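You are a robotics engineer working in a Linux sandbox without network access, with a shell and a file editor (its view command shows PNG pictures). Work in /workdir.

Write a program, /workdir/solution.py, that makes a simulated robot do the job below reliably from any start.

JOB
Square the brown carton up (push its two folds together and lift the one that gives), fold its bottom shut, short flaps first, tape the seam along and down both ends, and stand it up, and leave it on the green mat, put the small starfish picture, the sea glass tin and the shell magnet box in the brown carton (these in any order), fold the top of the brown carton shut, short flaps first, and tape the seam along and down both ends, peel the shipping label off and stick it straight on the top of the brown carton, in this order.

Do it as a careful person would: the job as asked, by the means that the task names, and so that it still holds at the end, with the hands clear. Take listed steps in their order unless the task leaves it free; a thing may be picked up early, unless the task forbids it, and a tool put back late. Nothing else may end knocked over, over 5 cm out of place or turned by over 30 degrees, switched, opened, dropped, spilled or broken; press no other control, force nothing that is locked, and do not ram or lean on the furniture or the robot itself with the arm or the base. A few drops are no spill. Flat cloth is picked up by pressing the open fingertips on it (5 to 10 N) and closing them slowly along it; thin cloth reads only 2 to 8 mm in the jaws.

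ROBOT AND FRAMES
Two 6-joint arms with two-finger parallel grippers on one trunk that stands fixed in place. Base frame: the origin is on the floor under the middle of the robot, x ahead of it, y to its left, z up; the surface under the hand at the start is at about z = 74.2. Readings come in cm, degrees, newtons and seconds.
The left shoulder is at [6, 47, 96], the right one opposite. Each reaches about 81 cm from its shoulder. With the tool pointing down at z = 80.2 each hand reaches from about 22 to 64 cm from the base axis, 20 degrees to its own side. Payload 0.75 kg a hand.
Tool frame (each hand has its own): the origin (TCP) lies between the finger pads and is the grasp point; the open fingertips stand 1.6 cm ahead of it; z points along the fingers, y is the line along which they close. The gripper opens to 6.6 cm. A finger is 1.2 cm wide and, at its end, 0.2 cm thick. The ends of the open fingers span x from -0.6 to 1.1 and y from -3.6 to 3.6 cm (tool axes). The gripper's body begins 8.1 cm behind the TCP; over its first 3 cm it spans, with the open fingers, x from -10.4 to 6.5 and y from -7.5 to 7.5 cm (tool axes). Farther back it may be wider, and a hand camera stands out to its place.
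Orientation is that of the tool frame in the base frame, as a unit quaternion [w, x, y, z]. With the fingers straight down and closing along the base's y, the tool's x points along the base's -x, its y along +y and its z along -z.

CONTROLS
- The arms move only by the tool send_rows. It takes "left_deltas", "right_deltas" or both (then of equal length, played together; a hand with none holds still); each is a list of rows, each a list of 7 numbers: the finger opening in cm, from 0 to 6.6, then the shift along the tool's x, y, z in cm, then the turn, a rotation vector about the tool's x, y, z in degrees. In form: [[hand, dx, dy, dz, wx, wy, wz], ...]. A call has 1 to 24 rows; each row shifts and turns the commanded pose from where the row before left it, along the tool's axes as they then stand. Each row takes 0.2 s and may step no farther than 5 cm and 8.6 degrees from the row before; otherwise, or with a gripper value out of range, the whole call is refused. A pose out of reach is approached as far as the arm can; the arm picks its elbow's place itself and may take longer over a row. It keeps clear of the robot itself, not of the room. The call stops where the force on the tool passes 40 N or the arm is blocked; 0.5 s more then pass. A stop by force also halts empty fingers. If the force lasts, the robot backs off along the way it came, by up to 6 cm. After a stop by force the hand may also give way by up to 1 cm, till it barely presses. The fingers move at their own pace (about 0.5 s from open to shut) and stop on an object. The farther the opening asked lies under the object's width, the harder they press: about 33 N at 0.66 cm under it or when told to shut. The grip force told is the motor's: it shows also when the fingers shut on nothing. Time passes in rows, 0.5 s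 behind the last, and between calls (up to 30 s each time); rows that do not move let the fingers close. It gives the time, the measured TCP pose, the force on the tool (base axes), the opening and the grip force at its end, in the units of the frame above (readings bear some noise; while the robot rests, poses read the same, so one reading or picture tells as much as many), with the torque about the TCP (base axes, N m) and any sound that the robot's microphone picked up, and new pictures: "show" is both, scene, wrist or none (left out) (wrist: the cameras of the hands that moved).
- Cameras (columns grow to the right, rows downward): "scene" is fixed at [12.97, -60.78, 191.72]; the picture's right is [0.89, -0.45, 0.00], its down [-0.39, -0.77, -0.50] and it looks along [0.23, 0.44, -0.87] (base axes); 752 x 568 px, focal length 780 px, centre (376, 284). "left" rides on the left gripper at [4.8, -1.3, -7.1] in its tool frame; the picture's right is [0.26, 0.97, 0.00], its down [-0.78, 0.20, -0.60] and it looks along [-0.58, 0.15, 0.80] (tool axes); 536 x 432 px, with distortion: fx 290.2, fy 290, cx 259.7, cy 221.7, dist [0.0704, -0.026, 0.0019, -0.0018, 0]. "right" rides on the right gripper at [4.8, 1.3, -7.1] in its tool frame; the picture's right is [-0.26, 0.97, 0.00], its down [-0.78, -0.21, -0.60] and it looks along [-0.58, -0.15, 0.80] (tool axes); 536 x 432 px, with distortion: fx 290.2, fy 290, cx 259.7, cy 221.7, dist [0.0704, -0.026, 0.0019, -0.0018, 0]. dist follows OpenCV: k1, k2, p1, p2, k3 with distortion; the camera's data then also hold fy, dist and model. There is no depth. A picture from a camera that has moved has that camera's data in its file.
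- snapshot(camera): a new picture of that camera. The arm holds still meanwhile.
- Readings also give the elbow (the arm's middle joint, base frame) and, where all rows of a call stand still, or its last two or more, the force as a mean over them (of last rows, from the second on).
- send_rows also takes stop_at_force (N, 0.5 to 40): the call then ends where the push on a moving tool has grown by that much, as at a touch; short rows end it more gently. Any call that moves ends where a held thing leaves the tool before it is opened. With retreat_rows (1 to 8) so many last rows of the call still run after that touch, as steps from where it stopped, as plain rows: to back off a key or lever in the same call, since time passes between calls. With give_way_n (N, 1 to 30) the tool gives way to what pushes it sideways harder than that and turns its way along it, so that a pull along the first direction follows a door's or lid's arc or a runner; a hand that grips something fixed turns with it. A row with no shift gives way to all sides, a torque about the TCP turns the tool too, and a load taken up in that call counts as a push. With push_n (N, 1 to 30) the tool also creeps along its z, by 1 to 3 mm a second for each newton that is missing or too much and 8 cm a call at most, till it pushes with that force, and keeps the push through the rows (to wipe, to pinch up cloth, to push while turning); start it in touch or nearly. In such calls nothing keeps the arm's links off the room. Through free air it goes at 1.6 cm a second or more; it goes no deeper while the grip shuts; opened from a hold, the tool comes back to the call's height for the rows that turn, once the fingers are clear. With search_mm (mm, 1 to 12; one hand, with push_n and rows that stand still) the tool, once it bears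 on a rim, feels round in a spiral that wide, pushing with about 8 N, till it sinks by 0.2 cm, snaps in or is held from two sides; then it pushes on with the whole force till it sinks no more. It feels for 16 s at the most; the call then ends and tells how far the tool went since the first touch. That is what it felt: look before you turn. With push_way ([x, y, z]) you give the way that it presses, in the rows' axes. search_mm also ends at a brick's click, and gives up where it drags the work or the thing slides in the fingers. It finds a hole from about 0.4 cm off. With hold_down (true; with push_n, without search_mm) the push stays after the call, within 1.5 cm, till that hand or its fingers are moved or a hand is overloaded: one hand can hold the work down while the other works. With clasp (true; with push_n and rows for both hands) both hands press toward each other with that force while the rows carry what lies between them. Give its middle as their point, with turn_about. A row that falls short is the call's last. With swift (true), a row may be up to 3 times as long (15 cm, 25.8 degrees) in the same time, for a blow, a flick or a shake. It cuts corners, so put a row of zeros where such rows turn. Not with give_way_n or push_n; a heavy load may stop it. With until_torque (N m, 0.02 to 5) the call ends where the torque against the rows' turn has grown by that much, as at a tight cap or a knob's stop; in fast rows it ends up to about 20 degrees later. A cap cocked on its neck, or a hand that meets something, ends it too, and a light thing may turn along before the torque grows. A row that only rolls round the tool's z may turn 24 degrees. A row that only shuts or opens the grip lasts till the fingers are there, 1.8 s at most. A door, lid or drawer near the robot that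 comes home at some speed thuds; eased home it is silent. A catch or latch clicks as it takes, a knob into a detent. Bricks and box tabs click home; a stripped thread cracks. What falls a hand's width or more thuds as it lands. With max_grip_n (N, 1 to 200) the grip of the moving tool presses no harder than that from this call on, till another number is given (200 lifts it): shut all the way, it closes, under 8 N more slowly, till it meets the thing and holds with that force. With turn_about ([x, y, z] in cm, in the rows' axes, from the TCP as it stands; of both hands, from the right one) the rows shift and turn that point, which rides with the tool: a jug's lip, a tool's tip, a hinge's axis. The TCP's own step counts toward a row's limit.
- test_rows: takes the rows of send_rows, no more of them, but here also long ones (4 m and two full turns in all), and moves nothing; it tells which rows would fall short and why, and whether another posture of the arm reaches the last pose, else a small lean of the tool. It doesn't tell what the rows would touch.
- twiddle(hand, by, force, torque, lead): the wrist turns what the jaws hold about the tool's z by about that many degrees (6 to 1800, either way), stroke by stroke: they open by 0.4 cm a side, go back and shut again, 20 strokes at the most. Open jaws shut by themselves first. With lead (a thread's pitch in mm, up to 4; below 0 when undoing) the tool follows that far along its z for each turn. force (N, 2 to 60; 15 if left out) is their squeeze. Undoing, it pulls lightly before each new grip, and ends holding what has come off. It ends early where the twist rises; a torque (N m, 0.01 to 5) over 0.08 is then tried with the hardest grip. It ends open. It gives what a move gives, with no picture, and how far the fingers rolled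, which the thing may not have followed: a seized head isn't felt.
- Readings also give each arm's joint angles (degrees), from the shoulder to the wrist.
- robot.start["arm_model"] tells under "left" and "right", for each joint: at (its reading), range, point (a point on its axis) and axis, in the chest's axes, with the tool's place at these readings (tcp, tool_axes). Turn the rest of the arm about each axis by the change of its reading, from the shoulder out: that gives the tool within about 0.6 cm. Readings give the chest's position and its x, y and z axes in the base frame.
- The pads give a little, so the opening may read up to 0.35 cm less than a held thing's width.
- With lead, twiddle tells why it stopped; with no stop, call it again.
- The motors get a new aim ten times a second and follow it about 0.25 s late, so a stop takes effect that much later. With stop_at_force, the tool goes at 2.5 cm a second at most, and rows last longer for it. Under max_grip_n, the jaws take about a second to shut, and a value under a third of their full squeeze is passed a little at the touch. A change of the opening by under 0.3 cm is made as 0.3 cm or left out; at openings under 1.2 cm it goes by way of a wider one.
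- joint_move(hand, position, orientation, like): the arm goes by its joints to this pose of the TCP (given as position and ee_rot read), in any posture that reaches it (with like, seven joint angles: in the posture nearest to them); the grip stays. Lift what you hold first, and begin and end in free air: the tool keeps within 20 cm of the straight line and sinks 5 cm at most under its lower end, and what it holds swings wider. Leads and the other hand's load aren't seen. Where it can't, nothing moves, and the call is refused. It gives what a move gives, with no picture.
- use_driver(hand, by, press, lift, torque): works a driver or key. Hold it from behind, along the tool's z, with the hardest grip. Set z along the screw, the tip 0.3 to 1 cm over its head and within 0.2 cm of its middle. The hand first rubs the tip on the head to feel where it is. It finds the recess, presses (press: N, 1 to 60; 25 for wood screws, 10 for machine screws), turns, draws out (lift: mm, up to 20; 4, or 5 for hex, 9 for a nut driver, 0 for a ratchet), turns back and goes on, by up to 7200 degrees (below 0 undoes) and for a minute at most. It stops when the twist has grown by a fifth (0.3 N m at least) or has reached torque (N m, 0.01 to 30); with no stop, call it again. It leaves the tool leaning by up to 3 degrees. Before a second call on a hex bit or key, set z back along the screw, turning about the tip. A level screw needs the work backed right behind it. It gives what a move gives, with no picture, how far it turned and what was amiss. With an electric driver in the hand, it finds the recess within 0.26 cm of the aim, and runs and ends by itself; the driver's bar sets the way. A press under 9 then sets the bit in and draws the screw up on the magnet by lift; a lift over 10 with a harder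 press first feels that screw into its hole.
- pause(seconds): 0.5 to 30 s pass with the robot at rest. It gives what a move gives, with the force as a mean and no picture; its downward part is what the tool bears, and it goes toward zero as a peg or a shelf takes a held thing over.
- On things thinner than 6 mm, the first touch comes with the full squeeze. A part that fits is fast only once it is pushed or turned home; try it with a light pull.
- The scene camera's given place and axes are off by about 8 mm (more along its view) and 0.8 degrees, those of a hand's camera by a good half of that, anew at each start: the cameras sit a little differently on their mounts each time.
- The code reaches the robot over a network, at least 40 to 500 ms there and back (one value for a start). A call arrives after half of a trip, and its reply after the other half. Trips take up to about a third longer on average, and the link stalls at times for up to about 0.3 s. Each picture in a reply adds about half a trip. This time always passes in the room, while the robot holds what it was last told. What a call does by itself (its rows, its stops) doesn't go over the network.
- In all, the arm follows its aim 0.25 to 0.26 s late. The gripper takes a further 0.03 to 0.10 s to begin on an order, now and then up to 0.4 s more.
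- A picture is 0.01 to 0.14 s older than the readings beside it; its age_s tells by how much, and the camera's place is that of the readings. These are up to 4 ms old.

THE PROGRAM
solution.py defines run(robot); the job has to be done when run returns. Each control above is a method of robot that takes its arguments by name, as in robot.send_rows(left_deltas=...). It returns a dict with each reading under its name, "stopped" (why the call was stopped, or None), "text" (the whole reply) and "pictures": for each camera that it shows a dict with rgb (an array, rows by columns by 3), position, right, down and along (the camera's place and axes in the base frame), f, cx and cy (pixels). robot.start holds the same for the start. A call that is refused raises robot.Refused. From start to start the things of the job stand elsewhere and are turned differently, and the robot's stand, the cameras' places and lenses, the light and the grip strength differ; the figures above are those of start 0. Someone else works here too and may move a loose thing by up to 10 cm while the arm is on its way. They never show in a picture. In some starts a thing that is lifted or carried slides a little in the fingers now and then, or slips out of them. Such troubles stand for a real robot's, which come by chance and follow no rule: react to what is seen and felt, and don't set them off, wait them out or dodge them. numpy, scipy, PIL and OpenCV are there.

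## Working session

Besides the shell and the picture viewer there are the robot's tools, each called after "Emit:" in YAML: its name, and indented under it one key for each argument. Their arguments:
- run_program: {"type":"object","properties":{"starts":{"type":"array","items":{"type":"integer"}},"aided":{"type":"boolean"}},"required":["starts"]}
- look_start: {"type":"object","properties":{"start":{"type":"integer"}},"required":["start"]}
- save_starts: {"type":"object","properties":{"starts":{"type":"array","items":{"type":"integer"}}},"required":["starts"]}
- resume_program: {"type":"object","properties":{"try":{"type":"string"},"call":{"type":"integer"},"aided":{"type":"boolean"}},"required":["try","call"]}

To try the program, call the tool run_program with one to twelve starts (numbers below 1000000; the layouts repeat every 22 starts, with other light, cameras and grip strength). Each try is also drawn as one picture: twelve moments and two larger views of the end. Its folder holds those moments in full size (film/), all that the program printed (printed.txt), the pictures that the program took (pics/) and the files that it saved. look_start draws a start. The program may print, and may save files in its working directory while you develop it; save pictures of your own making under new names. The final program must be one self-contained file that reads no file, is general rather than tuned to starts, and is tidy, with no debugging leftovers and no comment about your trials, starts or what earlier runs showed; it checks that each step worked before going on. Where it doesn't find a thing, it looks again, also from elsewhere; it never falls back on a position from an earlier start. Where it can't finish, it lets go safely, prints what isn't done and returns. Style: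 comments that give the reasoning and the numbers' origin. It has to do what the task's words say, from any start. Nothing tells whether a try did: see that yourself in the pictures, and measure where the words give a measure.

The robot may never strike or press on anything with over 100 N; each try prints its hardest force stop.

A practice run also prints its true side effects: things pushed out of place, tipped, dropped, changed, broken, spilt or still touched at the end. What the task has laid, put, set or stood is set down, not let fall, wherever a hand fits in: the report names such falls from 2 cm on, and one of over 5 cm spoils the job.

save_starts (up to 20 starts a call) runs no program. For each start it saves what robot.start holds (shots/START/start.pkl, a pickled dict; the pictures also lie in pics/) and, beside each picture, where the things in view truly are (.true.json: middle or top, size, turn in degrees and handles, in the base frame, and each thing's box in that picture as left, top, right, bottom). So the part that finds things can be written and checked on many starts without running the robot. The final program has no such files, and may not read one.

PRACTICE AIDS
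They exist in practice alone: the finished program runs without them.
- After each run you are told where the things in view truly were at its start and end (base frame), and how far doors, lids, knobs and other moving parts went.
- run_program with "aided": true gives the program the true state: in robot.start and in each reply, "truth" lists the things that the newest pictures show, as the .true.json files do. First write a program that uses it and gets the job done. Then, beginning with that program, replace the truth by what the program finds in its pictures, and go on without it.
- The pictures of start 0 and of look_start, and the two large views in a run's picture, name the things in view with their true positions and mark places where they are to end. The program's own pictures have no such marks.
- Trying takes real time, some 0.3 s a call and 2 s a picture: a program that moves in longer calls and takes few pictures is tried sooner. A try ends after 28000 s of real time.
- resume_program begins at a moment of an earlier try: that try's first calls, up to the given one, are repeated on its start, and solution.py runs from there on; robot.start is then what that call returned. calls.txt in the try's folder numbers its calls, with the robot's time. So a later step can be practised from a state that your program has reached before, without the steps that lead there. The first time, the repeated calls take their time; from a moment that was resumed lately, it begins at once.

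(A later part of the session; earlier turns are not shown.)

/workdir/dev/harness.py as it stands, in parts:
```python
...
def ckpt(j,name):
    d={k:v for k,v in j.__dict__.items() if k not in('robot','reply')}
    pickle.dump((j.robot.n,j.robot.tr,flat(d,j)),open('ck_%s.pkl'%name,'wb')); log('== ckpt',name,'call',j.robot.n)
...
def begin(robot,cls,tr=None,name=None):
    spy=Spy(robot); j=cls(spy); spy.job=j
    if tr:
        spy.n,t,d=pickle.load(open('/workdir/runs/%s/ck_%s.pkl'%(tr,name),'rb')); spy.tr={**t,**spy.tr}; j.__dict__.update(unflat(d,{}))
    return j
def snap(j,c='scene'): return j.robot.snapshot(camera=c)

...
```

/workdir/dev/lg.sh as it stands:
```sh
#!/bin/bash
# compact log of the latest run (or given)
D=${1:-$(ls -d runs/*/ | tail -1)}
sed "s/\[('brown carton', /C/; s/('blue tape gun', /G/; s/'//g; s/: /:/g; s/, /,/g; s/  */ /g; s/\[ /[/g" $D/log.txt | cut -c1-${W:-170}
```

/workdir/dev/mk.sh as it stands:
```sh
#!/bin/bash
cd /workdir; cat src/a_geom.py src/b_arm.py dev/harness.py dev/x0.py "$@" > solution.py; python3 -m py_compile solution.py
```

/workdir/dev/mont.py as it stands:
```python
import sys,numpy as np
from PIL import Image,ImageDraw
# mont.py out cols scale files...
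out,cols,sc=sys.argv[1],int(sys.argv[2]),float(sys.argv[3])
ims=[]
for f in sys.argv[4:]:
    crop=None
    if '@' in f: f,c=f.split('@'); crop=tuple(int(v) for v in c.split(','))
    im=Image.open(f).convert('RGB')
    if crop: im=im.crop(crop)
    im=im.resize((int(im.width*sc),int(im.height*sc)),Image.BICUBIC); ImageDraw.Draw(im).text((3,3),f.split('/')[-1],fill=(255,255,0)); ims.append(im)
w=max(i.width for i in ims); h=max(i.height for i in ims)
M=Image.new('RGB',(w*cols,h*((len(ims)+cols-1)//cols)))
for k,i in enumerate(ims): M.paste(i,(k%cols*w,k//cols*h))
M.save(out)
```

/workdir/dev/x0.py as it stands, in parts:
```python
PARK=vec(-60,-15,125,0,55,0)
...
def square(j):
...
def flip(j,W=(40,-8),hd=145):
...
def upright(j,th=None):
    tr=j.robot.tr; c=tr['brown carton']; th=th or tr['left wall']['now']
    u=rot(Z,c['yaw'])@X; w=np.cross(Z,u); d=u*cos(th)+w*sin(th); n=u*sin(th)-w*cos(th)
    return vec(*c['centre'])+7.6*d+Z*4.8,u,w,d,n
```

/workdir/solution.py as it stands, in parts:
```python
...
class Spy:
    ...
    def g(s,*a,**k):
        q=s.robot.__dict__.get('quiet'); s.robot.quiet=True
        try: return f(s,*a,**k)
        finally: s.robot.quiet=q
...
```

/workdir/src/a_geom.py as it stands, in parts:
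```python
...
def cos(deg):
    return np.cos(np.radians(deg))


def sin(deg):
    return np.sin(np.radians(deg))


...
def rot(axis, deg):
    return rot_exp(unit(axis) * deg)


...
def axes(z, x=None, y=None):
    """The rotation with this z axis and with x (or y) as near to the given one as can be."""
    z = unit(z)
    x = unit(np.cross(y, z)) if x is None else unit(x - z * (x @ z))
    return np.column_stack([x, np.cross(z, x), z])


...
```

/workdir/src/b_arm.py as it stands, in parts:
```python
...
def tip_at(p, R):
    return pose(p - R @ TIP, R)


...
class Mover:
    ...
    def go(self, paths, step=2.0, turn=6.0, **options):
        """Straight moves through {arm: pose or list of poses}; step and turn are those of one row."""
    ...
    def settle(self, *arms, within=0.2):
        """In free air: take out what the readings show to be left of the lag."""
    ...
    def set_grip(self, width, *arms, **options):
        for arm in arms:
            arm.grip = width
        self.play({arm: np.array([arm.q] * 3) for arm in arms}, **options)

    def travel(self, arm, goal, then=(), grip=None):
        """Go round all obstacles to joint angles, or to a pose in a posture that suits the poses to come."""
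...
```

Emit:
resume_program:
  try: "021_start7"
  call: 37
  aided: true

```text
start 7: the program ran to its end; ended at 138 s after 18 calls; force stops 0; side effects: none; picture: runs/023_start7/film.png
truly, at the start (base frame, cm): brown carton middle [47.6, -3.5, 74.4], turned -98.0 degrees; green mat top [47.8, -6.5, 74.2], turned -90.0 degrees; small starfish picture middle [34.0, 24.7, 75.6], turned -88.0 degrees; brown carton inside top [43.4, -2.9, 82.0], turned -98.0 degrees; sea glass tin middle [33.1, 36.7, 75.8], turned 51.0 degrees; shell magnet box middle [43.6, 24.9, 75.6], turned -105.0 degrees; shipping label middle [67.3, 18.4, 81.5], turned -74.0 degrees; brown carton left bottom flap middle [39.9, 1.1, 75.0], turned to 0.0 degrees (shut 90.0, open 0.0); brown carton back bottom flap middle [37.0, -17.1, 75.3], turned to 0.0 degrees (shut 90.0, open 0.0); brown carton front bottom flap middle [39.0, -2.3, 74.4], turned to 0.0 degrees (shut 90.0, open 0.0); brown carton right bottom flap middle [36.9, -20.7, 74.6], turned to -0.0 degrees (shut 90.0, open 0.0); brown carton left wall middle [48.1, 0.0, 75.0], turned to 2.0 degrees (shut 90.0, open 0.0); brown carton back wall middle [45.5, -18.3, 75.3], turned to 178.0 degrees (shut 90.0, open 0.0); brown carton right wall middle [45.0, -21.8, 74.6], turned to 2.0 degrees (shut 90.0, open 0.0); brown carton left top flap middle [56.2, -1.1, 75.0], turned to 0.0 degrees (shut 90.0, open 0.0); label feeder middle [69.8, 19.1, 77.7], turned -74.0 degrees
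truly, at the end (base frame, cm): brown carton middle [38.2, -20.1, 86.6], turned 5.0 degrees; small starfish picture middle [34.0, 24.7, 75.6], turned -88.0 degrees; sea glass tin middle [33.1, 36.7, 75.8], turned 51.0 degrees; shipping label middle [67.3, 18.4, 81.5], turned -74.0 degrees
truly, parts that move: brown carton left bottom flap turns from 90 (shut) to 0 (open) degrees: 0 at the start, 0 to 3.2 on the way, 1.3 at the end; brown carton back bottom flap turns from 90 (shut) to 0 (open) degrees: 0 at the start, 0 to 0.7 on the way, 0.1 at the end; brown carton front bottom flap turns from 90 (shut) to 0 (open) degrees: 0 at the start, -0.3 to 0.4 on the way, -0.3 at the end; brown carton right bottom flap turns from 90 (shut) to 0 (open) degrees: -0 at the start, -0 to 2.6 on the way, 0.9 at the end; brown carton left wall turns from 90 (shut) to 0 (open) degrees: 2 at the start, 2 to 77.7 on the way, 57.3 at the end; brown carton back wall turns from 90 (shut) to 0 (open) degrees: 178 at the start, 102.3 to 178 on the way, 122.7 at the end; brown carton right wall turns from 90 (shut) to 0 (open) degrees: 2 at the start, 2 to 77.7 on the way, 57.3 at the end; brown carton left top flap turns from 90 (shut) to 0 (open) degrees: 0 at the start, 0 to 0 on the way, 0 at the end
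```

```bash
cd /workdir; dev/lg.sh; python3 dev/mont.py tmp/m.png 3 0.55 $(ls $(ls -d runs/*/ | tail -1)pics/*.png | tail -9)
```

```text
 lw:78 C[34.5,-13.5,86.6],-37.0,90)]
43 l[30.4 -0.7 97.6] e[-0.3 0.3 0.1] F[-3 4 0] g0.0 r[49.8 -16.9 97. ] e[0.1 -0.1 -0.1] F[5 1 -1] g0.0
 lw:77 C[34.6,-13.5,86.6],-34.0,90)]
44 l[32.2 -2.8 97.3] e[-0.2 0.2 0.2] F[-3 5 -1] g0.0 r[48.2 -14.9 96.7] e[0.1 -0.2 0. ] F[1 0 -2] g0.0
 lb:3 lw:50 rb:3 C[35.2,-13.8,86.6],-3.0,90)]
45 l[33.6 -4.3 95.7] e[-0.2 0.2 0.2] F[-2 5 -1] g0.0 r[47.1 -13.3 96. ] e[0.3 -0.2 0.9] F[-2 -3 4] g0.0
 lb:2 lw:37 C[35.2,-14.3,86.6],9.0,90)]
46 l[34.2 -5.2 93.6] e[-0.2 0.1 0.5] F[-3 6 0] g0.0 r[46.4 -12.4 93.4] e[0.3 -0.1 0.7] F[-4 -3 0] g0.0
 lb:2 lw:31 C[34.9,-14.5,86.6],15.0,90)]
47 l[34.4 -5.4 92.9] e[0. -0. 1.6] F[-3 5 8] g0.0 r[46.4 -12.2 92.8] e[0.2 0.1 1.7] F[-1 -4 17] g0.0
 ft:-2 lb:2 lw:30 C[34.9,-14.4,86.6],16.0,90)]
48 l[34.4 -5.3 92.9] e[0.3 -0.3 2.8] F[-2 4 14] g0.0 r[46.6 -12.2 92.4] e[0.1 0.5 2.5] F[-4 -4 23] g0.0
49 l[34.4 -5.1 92.9] e[0.7 -0.6 3.8] F[3 -4 20] g0.0 r[46.7 -12. 92.4] e[-0.3 1.2 3.5] F[-8 -4 31] g0.0
 bt:3 ft:-3 lb:2 lw:30 C[34.9,-14.2,86.6],16.0,90)]
50 l[32.3 -2.8 97. ] e[-0.1 0.1 -0.1] F[2 -6 0] g0.0 r[48.1 -14.8 96.6] e[0. -0.1 -0.1] F[4 1 -1] g0.0
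 lw:55 C[38.2,-18.1,88.1],21.0,96)]
 lw:57 C[38.2,-20.1,86.6],5.0,90)]
 C[38.2,-20.1,86.6],5.0,90)]
== ckpt short call 55
```

View /workdir/tmp/m.png

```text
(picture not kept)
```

```bash
cd /workdir
cat > dev/x2.py <<'E'
def run(robot):
    j=begin(robot,Job,'021_start7','flip'); L,R=j.arms
    O,u,w,d,n=upright(j)
    def P(arm,a,r=5.0):
        s=arm.side; h=O-s*u*11-Z*0.4; m=u*s
        t=np.interp(a,(0,60,135),(35,30,18))
        z=-Z*cos(t)+m*sin(t)
        return tip_at(h+(Z*cos(a)+m*sin(a))*r+(Z*sin(a)-m*cos(a))*0.5,axes(z,x=-u))
    for arm in j.arms: j.travel(arm,P(arm,-25),then=[P(arm,a) for a in (0,45,90,135)],grip=6.6)
    j.settle(L,R); snap(j,'left')
    for a in (0,12,25,40,60,90,110,125,140):
        if a==90: j.set_grip(2,L,R)
        j.go({arm:[P(arm,a-10),P(arm,a)] for arm in j.arms},0.7,show='both' if a in(25,60,90,140) else 'none')
    j.go({arm:[P(arm,a) for a in (110,90,60,30)] for arm in j.arms},1,show='both')
    j.travel(R,PARK); j.travel(L,PARK); snap(j); ckpt(j,'short')
E
dev/mk.sh dev/x2.py
```

```text
(no output)
```

Emit:
resume_program:
  try: "021_start7"
  call: 37
  aided: true

```text
start 7: the program crashed; ended at 102 s after 2 calls; force stops 0; side effects: none; picture: runs/024_start7/film.png
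truly, at the start (base frame, cm): brown carton middle [47.6, -3.5, 74.4], turned -98.0 degrees; green mat top [47.8, -6.5, 74.2], turned -90.0 degrees; small starfish picture middle [34.0, 24.7, 75.6], turned -88.0 degrees; brown carton inside top [43.4, -2.9, 82.0], turned -98.0 degrees; sea glass tin middle [33.1, 36.7, 75.8], turned 51.0 degrees; shell magnet box middle [43.6, 24.9, 75.6], turned -105.0 degrees; shipping label middle [67.3, 18.4, 81.5], turned -74.0 degrees; brown carton left bottom flap middle [39.9, 1.1, 75.0], turned to 0.0 degrees (shut 90.0, open 0.0); brown carton back bottom flap middle [37.0, -17.1, 75.3], turned to 0.0 degrees (shut 90.0, open 0.0); brown carton front bottom flap middle [39.0, -2.3, 74.4], turned to 0.0 degrees (shut 90.0, open 0.0); brown carton right bottom flap middle [36.9, -20.7, 74.6], turned to -0.0 degrees (shut 90.0, open 0.0); brown carton left wall middle [48.1, 0.0, 75.0], turned to 2.0 degrees (shut 90.0, open 0.0); brown carton back wall middle [45.5, -18.3, 75.3], turned to 178.0 degrees (shut 90.0, open 0.0); brown carton right wall middle [45.0, -21.8, 74.6], turned to 2.0 degrees (shut 90.0, open 0.0); brown carton left top flap middle [56.2, -1.1, 75.0], turned to 0.0 degrees (shut 90.0, open 0.0); label feeder middle [69.8, 19.1, 77.7], turned -74.0 degrees
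truly, at the end (base frame, cm): brown carton middle [34.5, -13.5, 86.6], turned -37.0 degrees; sea glass tin middle [33.1, 36.7, 75.8], turned 51.0 degrees; shipping label middle [67.3, 18.4, 81.5], turned -74.0 degrees; brown carton left bottom flap middle [31.3, -1.7, 94.8], turned to 0.0 degrees (shut 90.0, open 0.0); brown carton left wall middle [31.3, -1.7, 86.6], turned to 77.7 degrees (shut 90.0, open 0.0); brown carton front bottom flap middle [34.5, -13.5, 95.2], turned to 0.4 degrees (shut 90.0, open 0.0); brown carton back bottom flap middle [46.0, -3.4, 95.2], turned to 0.7 degrees (shut 90.0, open 0.0); brown carton back wall middle [46.0, -3.4, 86.6], turned to 102.3 degrees (shut 90.0, open 0.0); brown carton front top flap middle [34.5, -13.5, 78.0], turned to 0.4 degrees (shut 90.0, open 0.0); brown carton back top flap middle [46.0, -3.4, 78.0], turned to -0.1 degrees (shut 90.0, open 0.0); brown carton right bottom flap middle [49.2, -15.2, 94.8], turned to -0.0 degrees (shut 90.0, open 0.0); brown carton right wall middle [49.2, -15.1, 86.6], turned to 77.7 degrees (shut 90.0, open 0.0); brown carton right top flap middle [49.2, -15.2, 78.4], turned to -0.0 degrees (shut 90.0, open 0.0)
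truly, parts that move: brown carton left bottom flap turns from 90 (shut) to 0 (open) degrees: 0 at the start, 0 to 0 on the way, 0 at the end; brown carton back bottom flap turns from 90 (shut) to 0 (open) degrees: 0 at the start, 0 to 0.7 on the way, 0.7 at the end; brown carton front bottom flap turns from 90 (shut) to 0 (open) degrees: 0 at the start, 0 to 0.4 on the way, 0.4 at the end; brown carton right bottom flap turns from 90 (shut) to 0 (open) degrees: -0 at the start, -0 to -0 on the way, -0 at the end; brown carton left wall turns from 90 (shut) to 0 (open) degrees: 2 at the start, 2 to 77.7 on the way, 77.7 at the end; brown carton back wall turns from 90 (shut) to 0 (open) degrees: 178 at the start, 102.3 to 178 on the way, 102.3 at the end; brown carton right wall turns from 90 (shut) to 0 (open) degrees: 2 at the start, 2 to 77.7 on the way, 77.7 at the end; brown carton left top flap turns from 90 (shut) to 0 (open) degrees: 0 at the start, 0 to 0 on the way, 0 at the end
Traceback (most recent call last):
  File "solution.py", line 469, in run
    for arm in j.arms: j.travel(arm,P(arm,-25),then=[P(arm,a) for a in (0,45,90,135)],grip=6.6)
                       ~~~~~~~~^^^^^^^^^^^^^^^^^^^^^^^^^^^^^^^^^^^^^^^^^^^^^^^^^^^^^^^^^^^^^^^^
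  File "solution.py", line 415, in g
    try: return f(s,*a,**k)
                ~^^^^^^^^^^
  File "solution.py", line 345, in travel
    raise Trouble("the path is out of the %s arm's range" % arm.name)
<run_path>.Trouble: the path is out of the right arm's range
```

```bash
cd /workdir; dev/lg.sh; python3 dev/mont.py tmp/m.png 3 0.55 $(ls $(ls -d runs/*/ | tail -1)pics/*scene.png | tail -6)
```

```text
 lw:78 C[34.5,-13.5,86.6],-37.0,90)]
```

View /workdir/tmp/m.png

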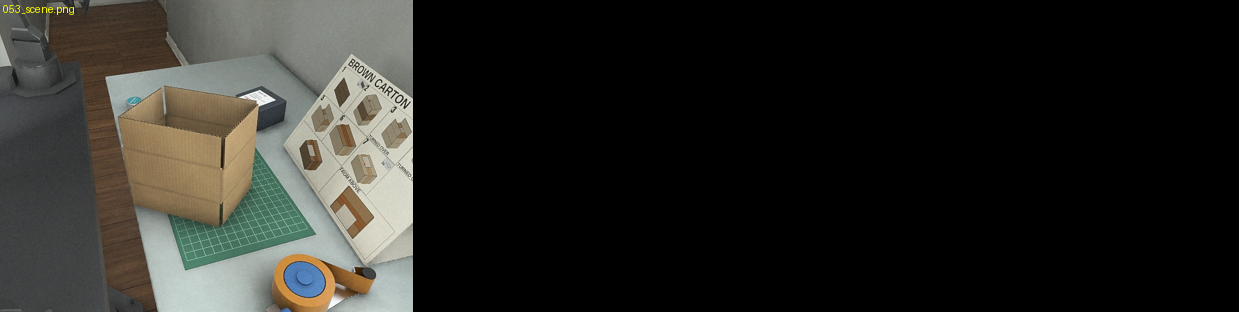

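```bash
cd /workdir; cat > dev/dry.py <<'E'
import runpy,pickle,sys,os,numpy as np
os.chdir('/workdir/tmp'); open('log.txt','w')
S=runpy.run_path('/workdir/solution.py'); g=S['run'].__globals__
class Fake:
    Refused=KeyError
    def __init__(s): 
        s.start=pickle.load(open('/workdir/shots/7/start.pkl','rb')); import json
        s.start['truth']=[] if len(sys.argv)<2 else json.load(open('/workdir/shots/7/pics/000_scene.true.json'))['things']
    def __getattr__(s,n):
        def f(**k):
            o=dict(s.start); o['text']=''; o['truth']=[]
            for a in J[0].arms:
                M=a.aim; x,y,z,w=g['Rotation'].from_matrix(M[:3,:3]).as_quat()
                o[a.name+'_position']=M[:3,3]; o[a.name+'_ee_rot']=[w,x,y,z]; o[a.name+'_joint angles']=np.insert(a.q,2,0); o[a.name+'_gripper_width']=a.grip
            return o
        return f
J=[]; b=g['begin']
def begin(*a,**k): J.append(b(*a,**k)); return J[0]
g['begin']=begin
try: S['run'](Fake()); print('dry ok')
except Exception:
    import traceback; print(''.join(traceback.format_exc().splitlines(True)[3:])[-900:])
E
sed -i 's/z=-Z\*cos(t)+m\*sin(t)$/z=-Z*cos(t)+m*sin(t)+w*sin(0 if s>0 else np.interp(a,(0,90),(20,12)))/' dev/x2.py; dev/mk.sh dev/x2.py; python3 dev/dry.py
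```

```text
dry ok
```

Emit:
resume_program:
  try: "021_start7"
  call: 37
  aided: true

```text
start 7: the program ran to its end; ended at 143 s after 23 calls; force stops 0; side effects: none; picture: runs/025_start7/film.png
truly, at the start (base frame, cm): brown carton middle [47.6, -3.5, 74.4], turned -98.0 degrees; green mat top [47.8, -6.5, 74.2], turned -90.0 degrees; small starfish picture middle [34.0, 24.7, 75.6], turned -88.0 degrees; brown carton inside top [43.4, -2.9, 82.0], turned -98.0 degrees; sea glass tin middle [33.1, 36.7, 75.8], turned 51.0 degrees; shell magnet box middle [43.6, 24.9, 75.6], turned -105.0 degrees; shipping label middle [67.3, 18.4, 81.5], turned -74.0 degrees; brown carton left bottom flap middle [39.9, 1.1, 75.0], turned to 0.0 degrees (shut 90.0, open 0.0); brown carton back bottom flap middle [37.0, -17.1, 75.3], turned to 0.0 degrees (shut 90.0, open 0.0); brown carton front bottom flap middle [39.0, -2.3, 74.4], turned to 0.0 degrees (shut 90.0, open 0.0); brown carton right bottom flap middle [36.9, -20.7, 74.6], turned to -0.0 degrees (shut 90.0, open 0.0); brown carton left wall middle [48.1, 0.0, 75.0], turned to 2.0 degrees (shut 90.0, open 0.0); brown carton back wall middle [45.5, -18.3, 75.3], turned to 178.0 degrees (shut 90.0, open 0.0); brown carton right wall middle [45.0, -21.8, 74.6], turned to 2.0 degrees (shut 90.0, open 0.0); brown carton left top flap middle [56.2, -1.1, 75.0], turned to 0.0 degrees (shut 90.0, open 0.0); label feeder middle [69.8, 19.1, 77.7], turned -74.0 degrees
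truly, at the end (base frame, cm): brown carton middle [39.9, -21.9, 86.6], turned 2.0 degrees; small starfish picture middle [34.0, 24.7, 75.6], turned -88.0 degrees; sea glass tin middle [33.1, 36.7, 75.8], turned 51.0 degrees; shell magnet box middle [43.6, 24.9, 75.6], turned -105.0 degrees; shipping label middle [67.3, 18.4, 81.5], turned -74.0 degrees
truly, parts that move: brown carton left bottom flap turns from 90 (shut) to 0 (open) degrees: 0 at the start, 0 to 3.3 on the way, 1.3 at the end; brown carton back bottom flap turns from 90 (shut) to 0 (open) degrees: 0 at the start, -0.6 to 0.7 on the way, -0.2 at the end; brown carton front bottom flap turns from 90 (shut) to 0 (open) degrees: 0 at the start, -1.4 to 0.4 on the way, -1.4 at the end; brown carton right bottom flap turns from 90 (shut) to 0 (open) degrees: -0 at the start, -0 to 3.8 on the way, 0.2 at the end; brown carton left wall turns from 90 (shut) to 0 (open) degrees: 2 at the start, 2 to 77.7 on the way, 59.5 at the end; brown carton back wall turns from 90 (shut) to 0 (open) degrees: 178 at the start, 102.3 to 178 on the way, 120.5 at the end; brown carton right wall turns from 90 (shut) to 0 (open) degrees: 2 at the start, 2 to 77.7 on the way, 59.5 at the end; brown carton left top flap turns from 90 (shut) to 0 (open) degrees: 0 at the start, 0 to 0 on the way, 0 at the end
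```

```bash
cd /workdir; dev/lg.sh; python3 dev/mont.py tmp/m.png 3 0.55 $(ls $(ls -d runs/*/ | tail -1)pics/*scene.png | tail -6)
```

```text
 lw:78 C[34.5,-13.5,86.6],-37.0,90)]
45 l[30.4 -0.7 97.4] e[-0.1 0.5 -0. ] F[-2 5 -1] g6.6 r[50.1 -16.6 97.1] e[0.1 -0.2 0. ] F[5 2 0] g6.6
 lw:78 C[35.4,-13.9,86.6],-28.0,90)]
46 l[31.2 -1.5 97.4] e[-0.2 0.4 -0.1] F[-2 4 0] g6.6 r[49.3 -16. 97.1] e[0.1 -0.2 -0. ] F[2 1 -1] g6.6
 lb:3 lw:66 rb:4 C[35.8,-13.8,86.6],-15.0,90)]
47 l[32. -2.2 97.3] e[-0.3 0.3 0. ] F[-3 4 -1] g6.6 r[48.4 -15.3 96.9] e[0.1 -0.2 0. ] F[7 2 0] g6.6
 lb:3 lw:55 rb:4 C[36.5,-13.3,86.6],-3.0,90)]
48 l[32.9 -3. 96.6] e[-0.3 0.2 -0. ] F[-3 5 -1] g6.6 r[47.5 -14.6 96.5] e[0.1 -0.2 0.2] F[5 2 1] g6.6
 lb:2 lw:47 rb:2 C[37.4,-12.6,86.6],6.0,90)]
49 l[34.1 -3.7 95.5] e[-0.2 0.3 0. ] F[-4 5 -1] g6.6 r[46.5 -13.8 96. ] e[0.1 -0.2 0.9] F[6 1 2] g6.6
 lb:2 lw:39 rb:2 C[37.0,-13.9,86.6],17.0,90)]
50 l[34.1 -3.7 95.5] e[-0.2 0.3 0. ] F[-3 4 -1] g2.0 r[46.4 -13.7 95.9] e[0. -0.1 0.8] F[5 1 1] g2.0
 lw:39 rb:2 C[35.5,-15.1,86.6],14.0,90)]
51 l[34.8 -4.5 93.3] e[-0.3 0.1 0.3] F[-4 5 -1] g2.0 r[45.8 -13.1 93.9] e[0.2 -0.1 1.1] F[1 -2 5] g2.0
 ft:-2 lb:2 lw:31 rb:2 C[34.9,-14.6,86.6],16.0,90)]
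52 l[35. -4.7 92.8] e[-0.1 -0.1 1.5] F[-5 6 8] g2.0 r[45.8 -12.9 92.6] e[0.1 0. 1.5] F[0 -2 16] g1.9
 lb:2 lw:29 rb:2 C[34.8,-14.5,86.6],16.0,90)]
53 l[35.1 -4.6 92.8] e[0.3 -0.2 2.7] F[-3 7 13] g2.0 r[45.8 -12.7 92.6] e[-0.2 0.5 2.6] F[-6 -6 26] g1.9
 ft:-3 lb:3 lw:29 rb:2 C[34.8,-14.4,86.6],17.0,90)]
54 l[35. -4.3 92.8] e[0.9 -0.3 3.7] F[3 -1 20] g1.9 r[46. -12.5 92.5] e[-0.5 1.1 3.6] F[-11 -6 31] g1.9
 bt:5 ft:-3 lb:3 lw:30 rb:2 rt:-2 C[35.1,-14.3,86.6],17.0,90)]
55 l[32.7 -2.5 96.8] e[0.1 0.3 -0.3] F[2 -6 0] g2.0 r[47.9 -14.9 97.2] e[-0.1 -0. 0.4] F[-5 -2 -1] g2.0
 lw:50 C[38.8,-18.2,88.2],20.0,98)]
 lw:60 C[39.9,-21.9,86.6],2.0,90)]
 C[39.9,-21.9,86.6],2.0,90)]
== ckpt short call 60
```

View /workdir/tmp/m.png

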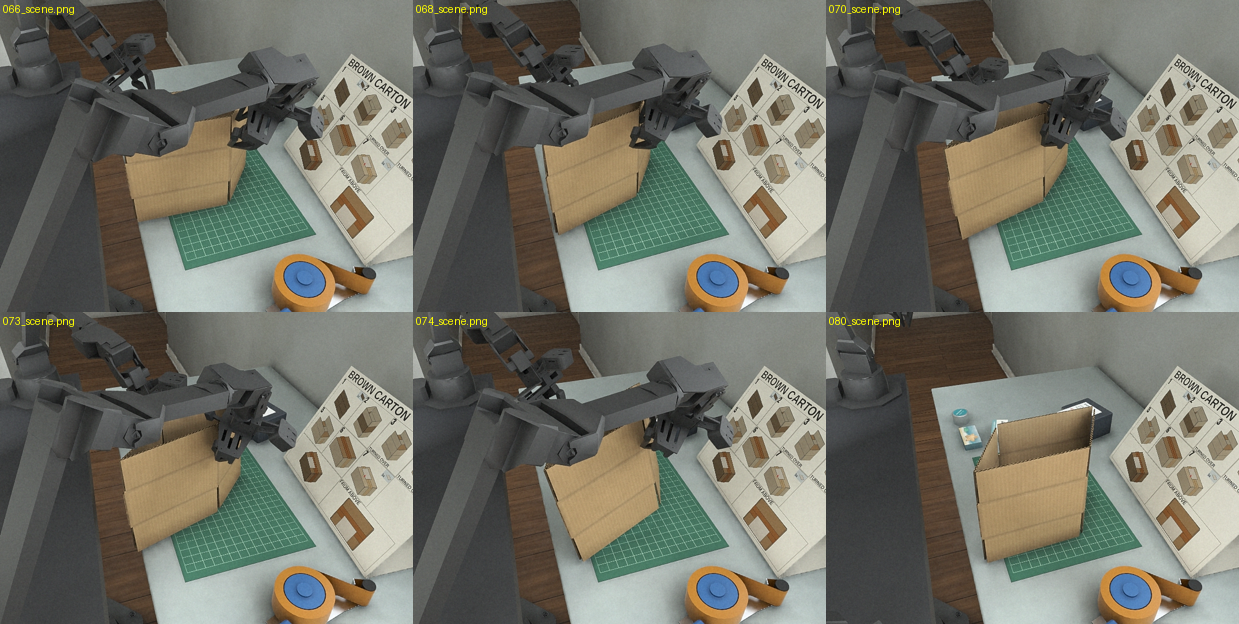

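```bash
cd /workdir; cat > dev/x2.py <<'E'
def run(robot):
    j=begin(robot,Job,'021_start7','flip'); L,R=j.arms
    O,u,w,d,n=upright(j)
    def P(arm,a,n=u,r=5.3,up=0):
        s=arm.side; h=O-s*u*11-Z*0.4; m=n*s; ww=np.cross(Z,n)
        t=np.interp(a,(0,60,135),(3,8,18)); side=-s*np.interp(a,(0,90),(20,10))
        z=-Z*cos(t)+m*sin(t)+ww*sin(side)
        back=np.interp(a,(0,45,70,90),(0,-0.5,0.3,0.5))
        return tip_at(h+(Z*cos(a)+m*sin(a))*r+(Z*sin(a)-m*cos(a))*back+Z*up,axes(z,x=s*ww))
    for arm in j.arms: j.travel(arm,P(arm,0,n,up=4),then=[P(arm,a) for a in (0,45,90,135)],grip=4)
    j.settle(L,R); j.go({a:P(a,0,n) for a in j.arms},1); j.set_grip(0,L,R,max_grip_n=10); snap(j)
    j.go({a:P(a,0,rot(Z,2)@u) for a in j.arms},1,2,show='both')
    for a in (12,25,40,55,70,90,110,125,140):
        j.go({arm:[P(arm,a-7),P(arm,a)] for arm in j.arms},0.7,show='both' if a in(25,55,90,140) else 'none')
    j.go({arm:[P(arm,a) for a in (110,90,60,30)] for arm in j.arms},1,show='both')
    j.travel(R,PARK); j.travel(L,PARK); snap(j); ckpt(j,'short')
E
dev/mk.sh dev/x2.py; python3 dev/dry.py
```

```text
dry ok
```

Emit:
resume_program:
  try: "021_start7"
  call: 37
  aided: true

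```text
start 7: the program ran to its end; ended at 156 s after 27 calls; force stops 0; side effects: none; picture: runs/026_start7/film.png
truly, at the start (base frame, cm): brown carton middle [47.6, -3.5, 74.4], turned -98.0 degrees; green mat top [47.8, -6.5, 74.2], turned -90.0 degrees; small starfish picture middle [34.0, 24.7, 75.6], turned -88.0 degrees; brown carton inside top [43.4, -2.9, 82.0], turned -98.0 degrees; sea glass tin middle [33.1, 36.7, 75.8], turned 51.0 degrees; shell magnet box middle [43.6, 24.9, 75.6], turned -105.0 degrees; shipping label middle [67.3, 18.4, 81.5], turned -74.0 degrees; brown carton left bottom flap middle [39.9, 1.1, 75.0], turned to 0.0 degrees (shut 90.0, open 0.0); brown carton back bottom flap middle [37.0, -17.1, 75.3], turned to 0.0 degrees (shut 90.0, open 0.0); brown carton front bottom flap middle [39.0, -2.3, 74.4], turned to 0.0 degrees (shut 90.0, open 0.0); brown carton right bottom flap middle [36.9, -20.7, 74.6], turned to -0.0 degrees (shut 90.0, open 0.0); brown carton left wall middle [48.1, 0.0, 75.0], turned to 2.0 degrees (shut 90.0, open 0.0); brown carton back wall middle [45.5, -18.3, 75.3], turned to 178.0 degrees (shut 90.0, open 0.0); brown carton right wall middle [45.0, -21.8, 74.6], turned to 2.0 degrees (shut 90.0, open 0.0); brown carton left top flap middle [56.2, -1.1, 75.0], turned to 0.0 degrees (shut 90.0, open 0.0); label feeder middle [69.8, 19.1, 77.7], turned -74.0 degrees
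truly, at the end (base frame, cm): brown carton middle [35.5, -9.6, 86.6], turned -52.0 degrees; sea glass tin middle [33.1, 36.7, 75.8], turned 51.0 degrees; shipping label middle [67.3, 18.4, 81.5], turned -74.0 degrees
truly, parts that move: brown carton left bottom flap turns from 90 (shut) to 0 (open) degrees: 0 at the start, -2 to 112.7 on the way, 57.6 at the end; brown carton back bottom flap turns from 90 (shut) to 0 (open) degrees: 0 at the start, -2 to 0.7 on the way, -1.4 at the end; brown carton front bottom flap turns from 90 (shut) to 0 (open) degrees: 0 at the start, -2 to 0.4 on the way, -1.4 at the end; brown carton right bottom flap turns from 90 (shut) to 0 (open) degrees: -0 at the start, -0.4 to 114.1 on the way, 62.7 at the end; brown carton left wall turns from 90 (shut) to 0 (open) degrees: 2 at the start, 2 to 90.4 on the way, 87.3 at the end; brown carton back wall turns from 90 (shut) to 0 (open) degrees: 178 at the start, 89.6 to 178 on the way, 92.7 at the end; brown carton right wall turns from 90 (shut) to 0 (open) degrees: 2 at the start, 2 to 90.4 on the way, 87.3 at the end; brown carton left top flap turns from 90 (shut) to 0 (open) degrees: 0 at the start, 0 to 0 on the way, 0 at the end
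```

```bash
cd /workdir; dev/lg.sh; python3 dev/mont.py tmp/m.png 3 0.55 $(ls $(ls -d runs/*/ | tail -1)pics/*scene.png | tail -6)
```

```text
 lw:78 C[34.5,-13.5,86.6],-37.0,90)]
45 l[31.7 -1.7 98. ] e[0.1 -0. 0.1] F[5 -6 2] g4.0 r[48.9 -15.3 98.5] e[0. 0.1 0.6] F[0 0 2] g4.0
46 l[31.6 -1.6 98.1] e[-0. 0.1 0.2] F[2 -3 1] g0.3 r[49. -15.5 98.2] e[0.1 -0.1 0.3] F[-2 -2 0] g0.3
 lb:-2 lw:77 C[34.7,-13.9,86.6],-37.0,90)]
48 l[31.5 -1.6 98. ] e[-0.1 0.1 0.1] F[3 -5 1] g0.3 r[49.2 -15.6 98.5] e[0.2 -0.1 0.6] F[-2 -3 0] g0.3
 lb:-2 lw:90 C[36.1,-15.1,86.7],-37.0,90)]
49 l[32. -2.3 98.1] e[-0.5 0.1 0.3] F[-5 4 0] g0.4 r[48.8 -15.4 98.2] e[0.8 -0.7 0.4] F[3 -3 0] g0.4
 lb:4 lw:86 rb:5 C[35.6,-15.0,86.6],-36.0,90)]
50 l[32.6 -3.2 98. ] e[-0.9 -0. 0.7] F[-8 7 2] g0.8 r[48.5 -15.2 98.1] e[1.5 -1.2 0.8] F[7 -5 3] g0.6
 lb:12 lw:86 rb:10 C[35.6,-15.2,86.6],-36.0,90)]
51 l[33.5 -4.1 97.7] e[-0.9 -0.2 1.3] F[-8 7 5] g1.4 r[47.5 -14.4 97.8] e[1.4 -1.3 1.4] F[7 -5 7] g1.1
 ft:2 lb:24 lw:85 rb:22 C[35.6,-15.3,86.6],-36.0,90)]
52 l[34.2 -4.6 97.3] e[-0.7 -0.2 1.8] F[-7 6 9] g1.8 r[47.2 -13.9 97.6] e[1.6 -1.2 2.1] F[3 -7 11] g1.4
 lb:34 lw:85 rb:28 C[35.7,-15.2,86.6],-36.0,90)]
53 l[34.8 -4.9 97. ] e[-0.4 -0.3 2.3] F[-3 2 12] g2.1 r[46.5 -13.1 97. ] e[1.2 -0.6 2.3] F[0 -5 12] g1.9
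 bt:2 lb:41 lw:85 rb:40 C[35.7,-15.1,86.6],-36.0,90)]
54 l[35.3 -5.1 96.5] e[-0.1 -0.2 3.4] F[-1 -2 14] g2.4 r[46.2 -12.5 96.5] e[1.1 -0.3 3.4] F[-2 -4 18] g2.2
 bb:-2 bt:4 fb:-2 ft:-2 lb:50 lw:85 rb:49 C[35.9,-14.9,86.6],-36.0,90)]
55 STOP stopped in row 3 (right hand):the held thing left the tool; the commanded pose is now the measured one
55 l[35.7 -5.1 95.3] e[0.4 -0.3 4.1] F[1 -2 5] g2.4 r[45.5 -12.2 91.8] e[0.3 0.1 0.6] F[2 2 4] g0.0
 bt:5 ft:-2 lb:67 lw:88 rb:106 C[35.8,-14.8,86.6],-37.0,90)]
56 l[35.4 -4.9 93.7] e[0.1 -0.2 2.5] F[0 1 4] g1.1 r[45.3 -12.2 91.9] e[0. 0.1 0.7] F[-1 0 1] g0.0
 bt:2 lb:83 lw:88 rb:103 C[35.6,-14.8,86.6],-37.0,90)]
57 l[35.3 -4.7 92.8] e[0.5 -0.3 2.9] F[5 -7 4] g0.0 r[45.6 -12.2 91.8] e[-0.1 0.5 1.9] F[-4 -1 3] g0.0
 bb:-2 bt:3 lb:91 lw:87 rb:104 C[35.8,-14.8,86.6],-37.0,90)]
58 l[34.8 -4.1 91.1] e[0.7 -0.2 2.3] F[5 -8 3] g0.0 r[46.2 -12.4 91. ] e[-0.3 0.9 2.2] F[-5 -1 2] g0.0
 bt:3 lb:113 lw:88 rb:114 C[35.8,-14.7,86.6],-37.0,90)]
59 l[34. -3.3 98.5] e[0.1 0.1 1.4] F[4 -6 1] g0.0 r[46.8 -13.5 98.4] e[0.1 0.1 1.4] F[3 3 1] g0.0
 lb:58 lw:87 rb:63 C[35.9,-14.9,86.6],-37.0,90)]
 C[35.5,-9.6,86.6],-52.0,90)]
== ckpt short call 64
```

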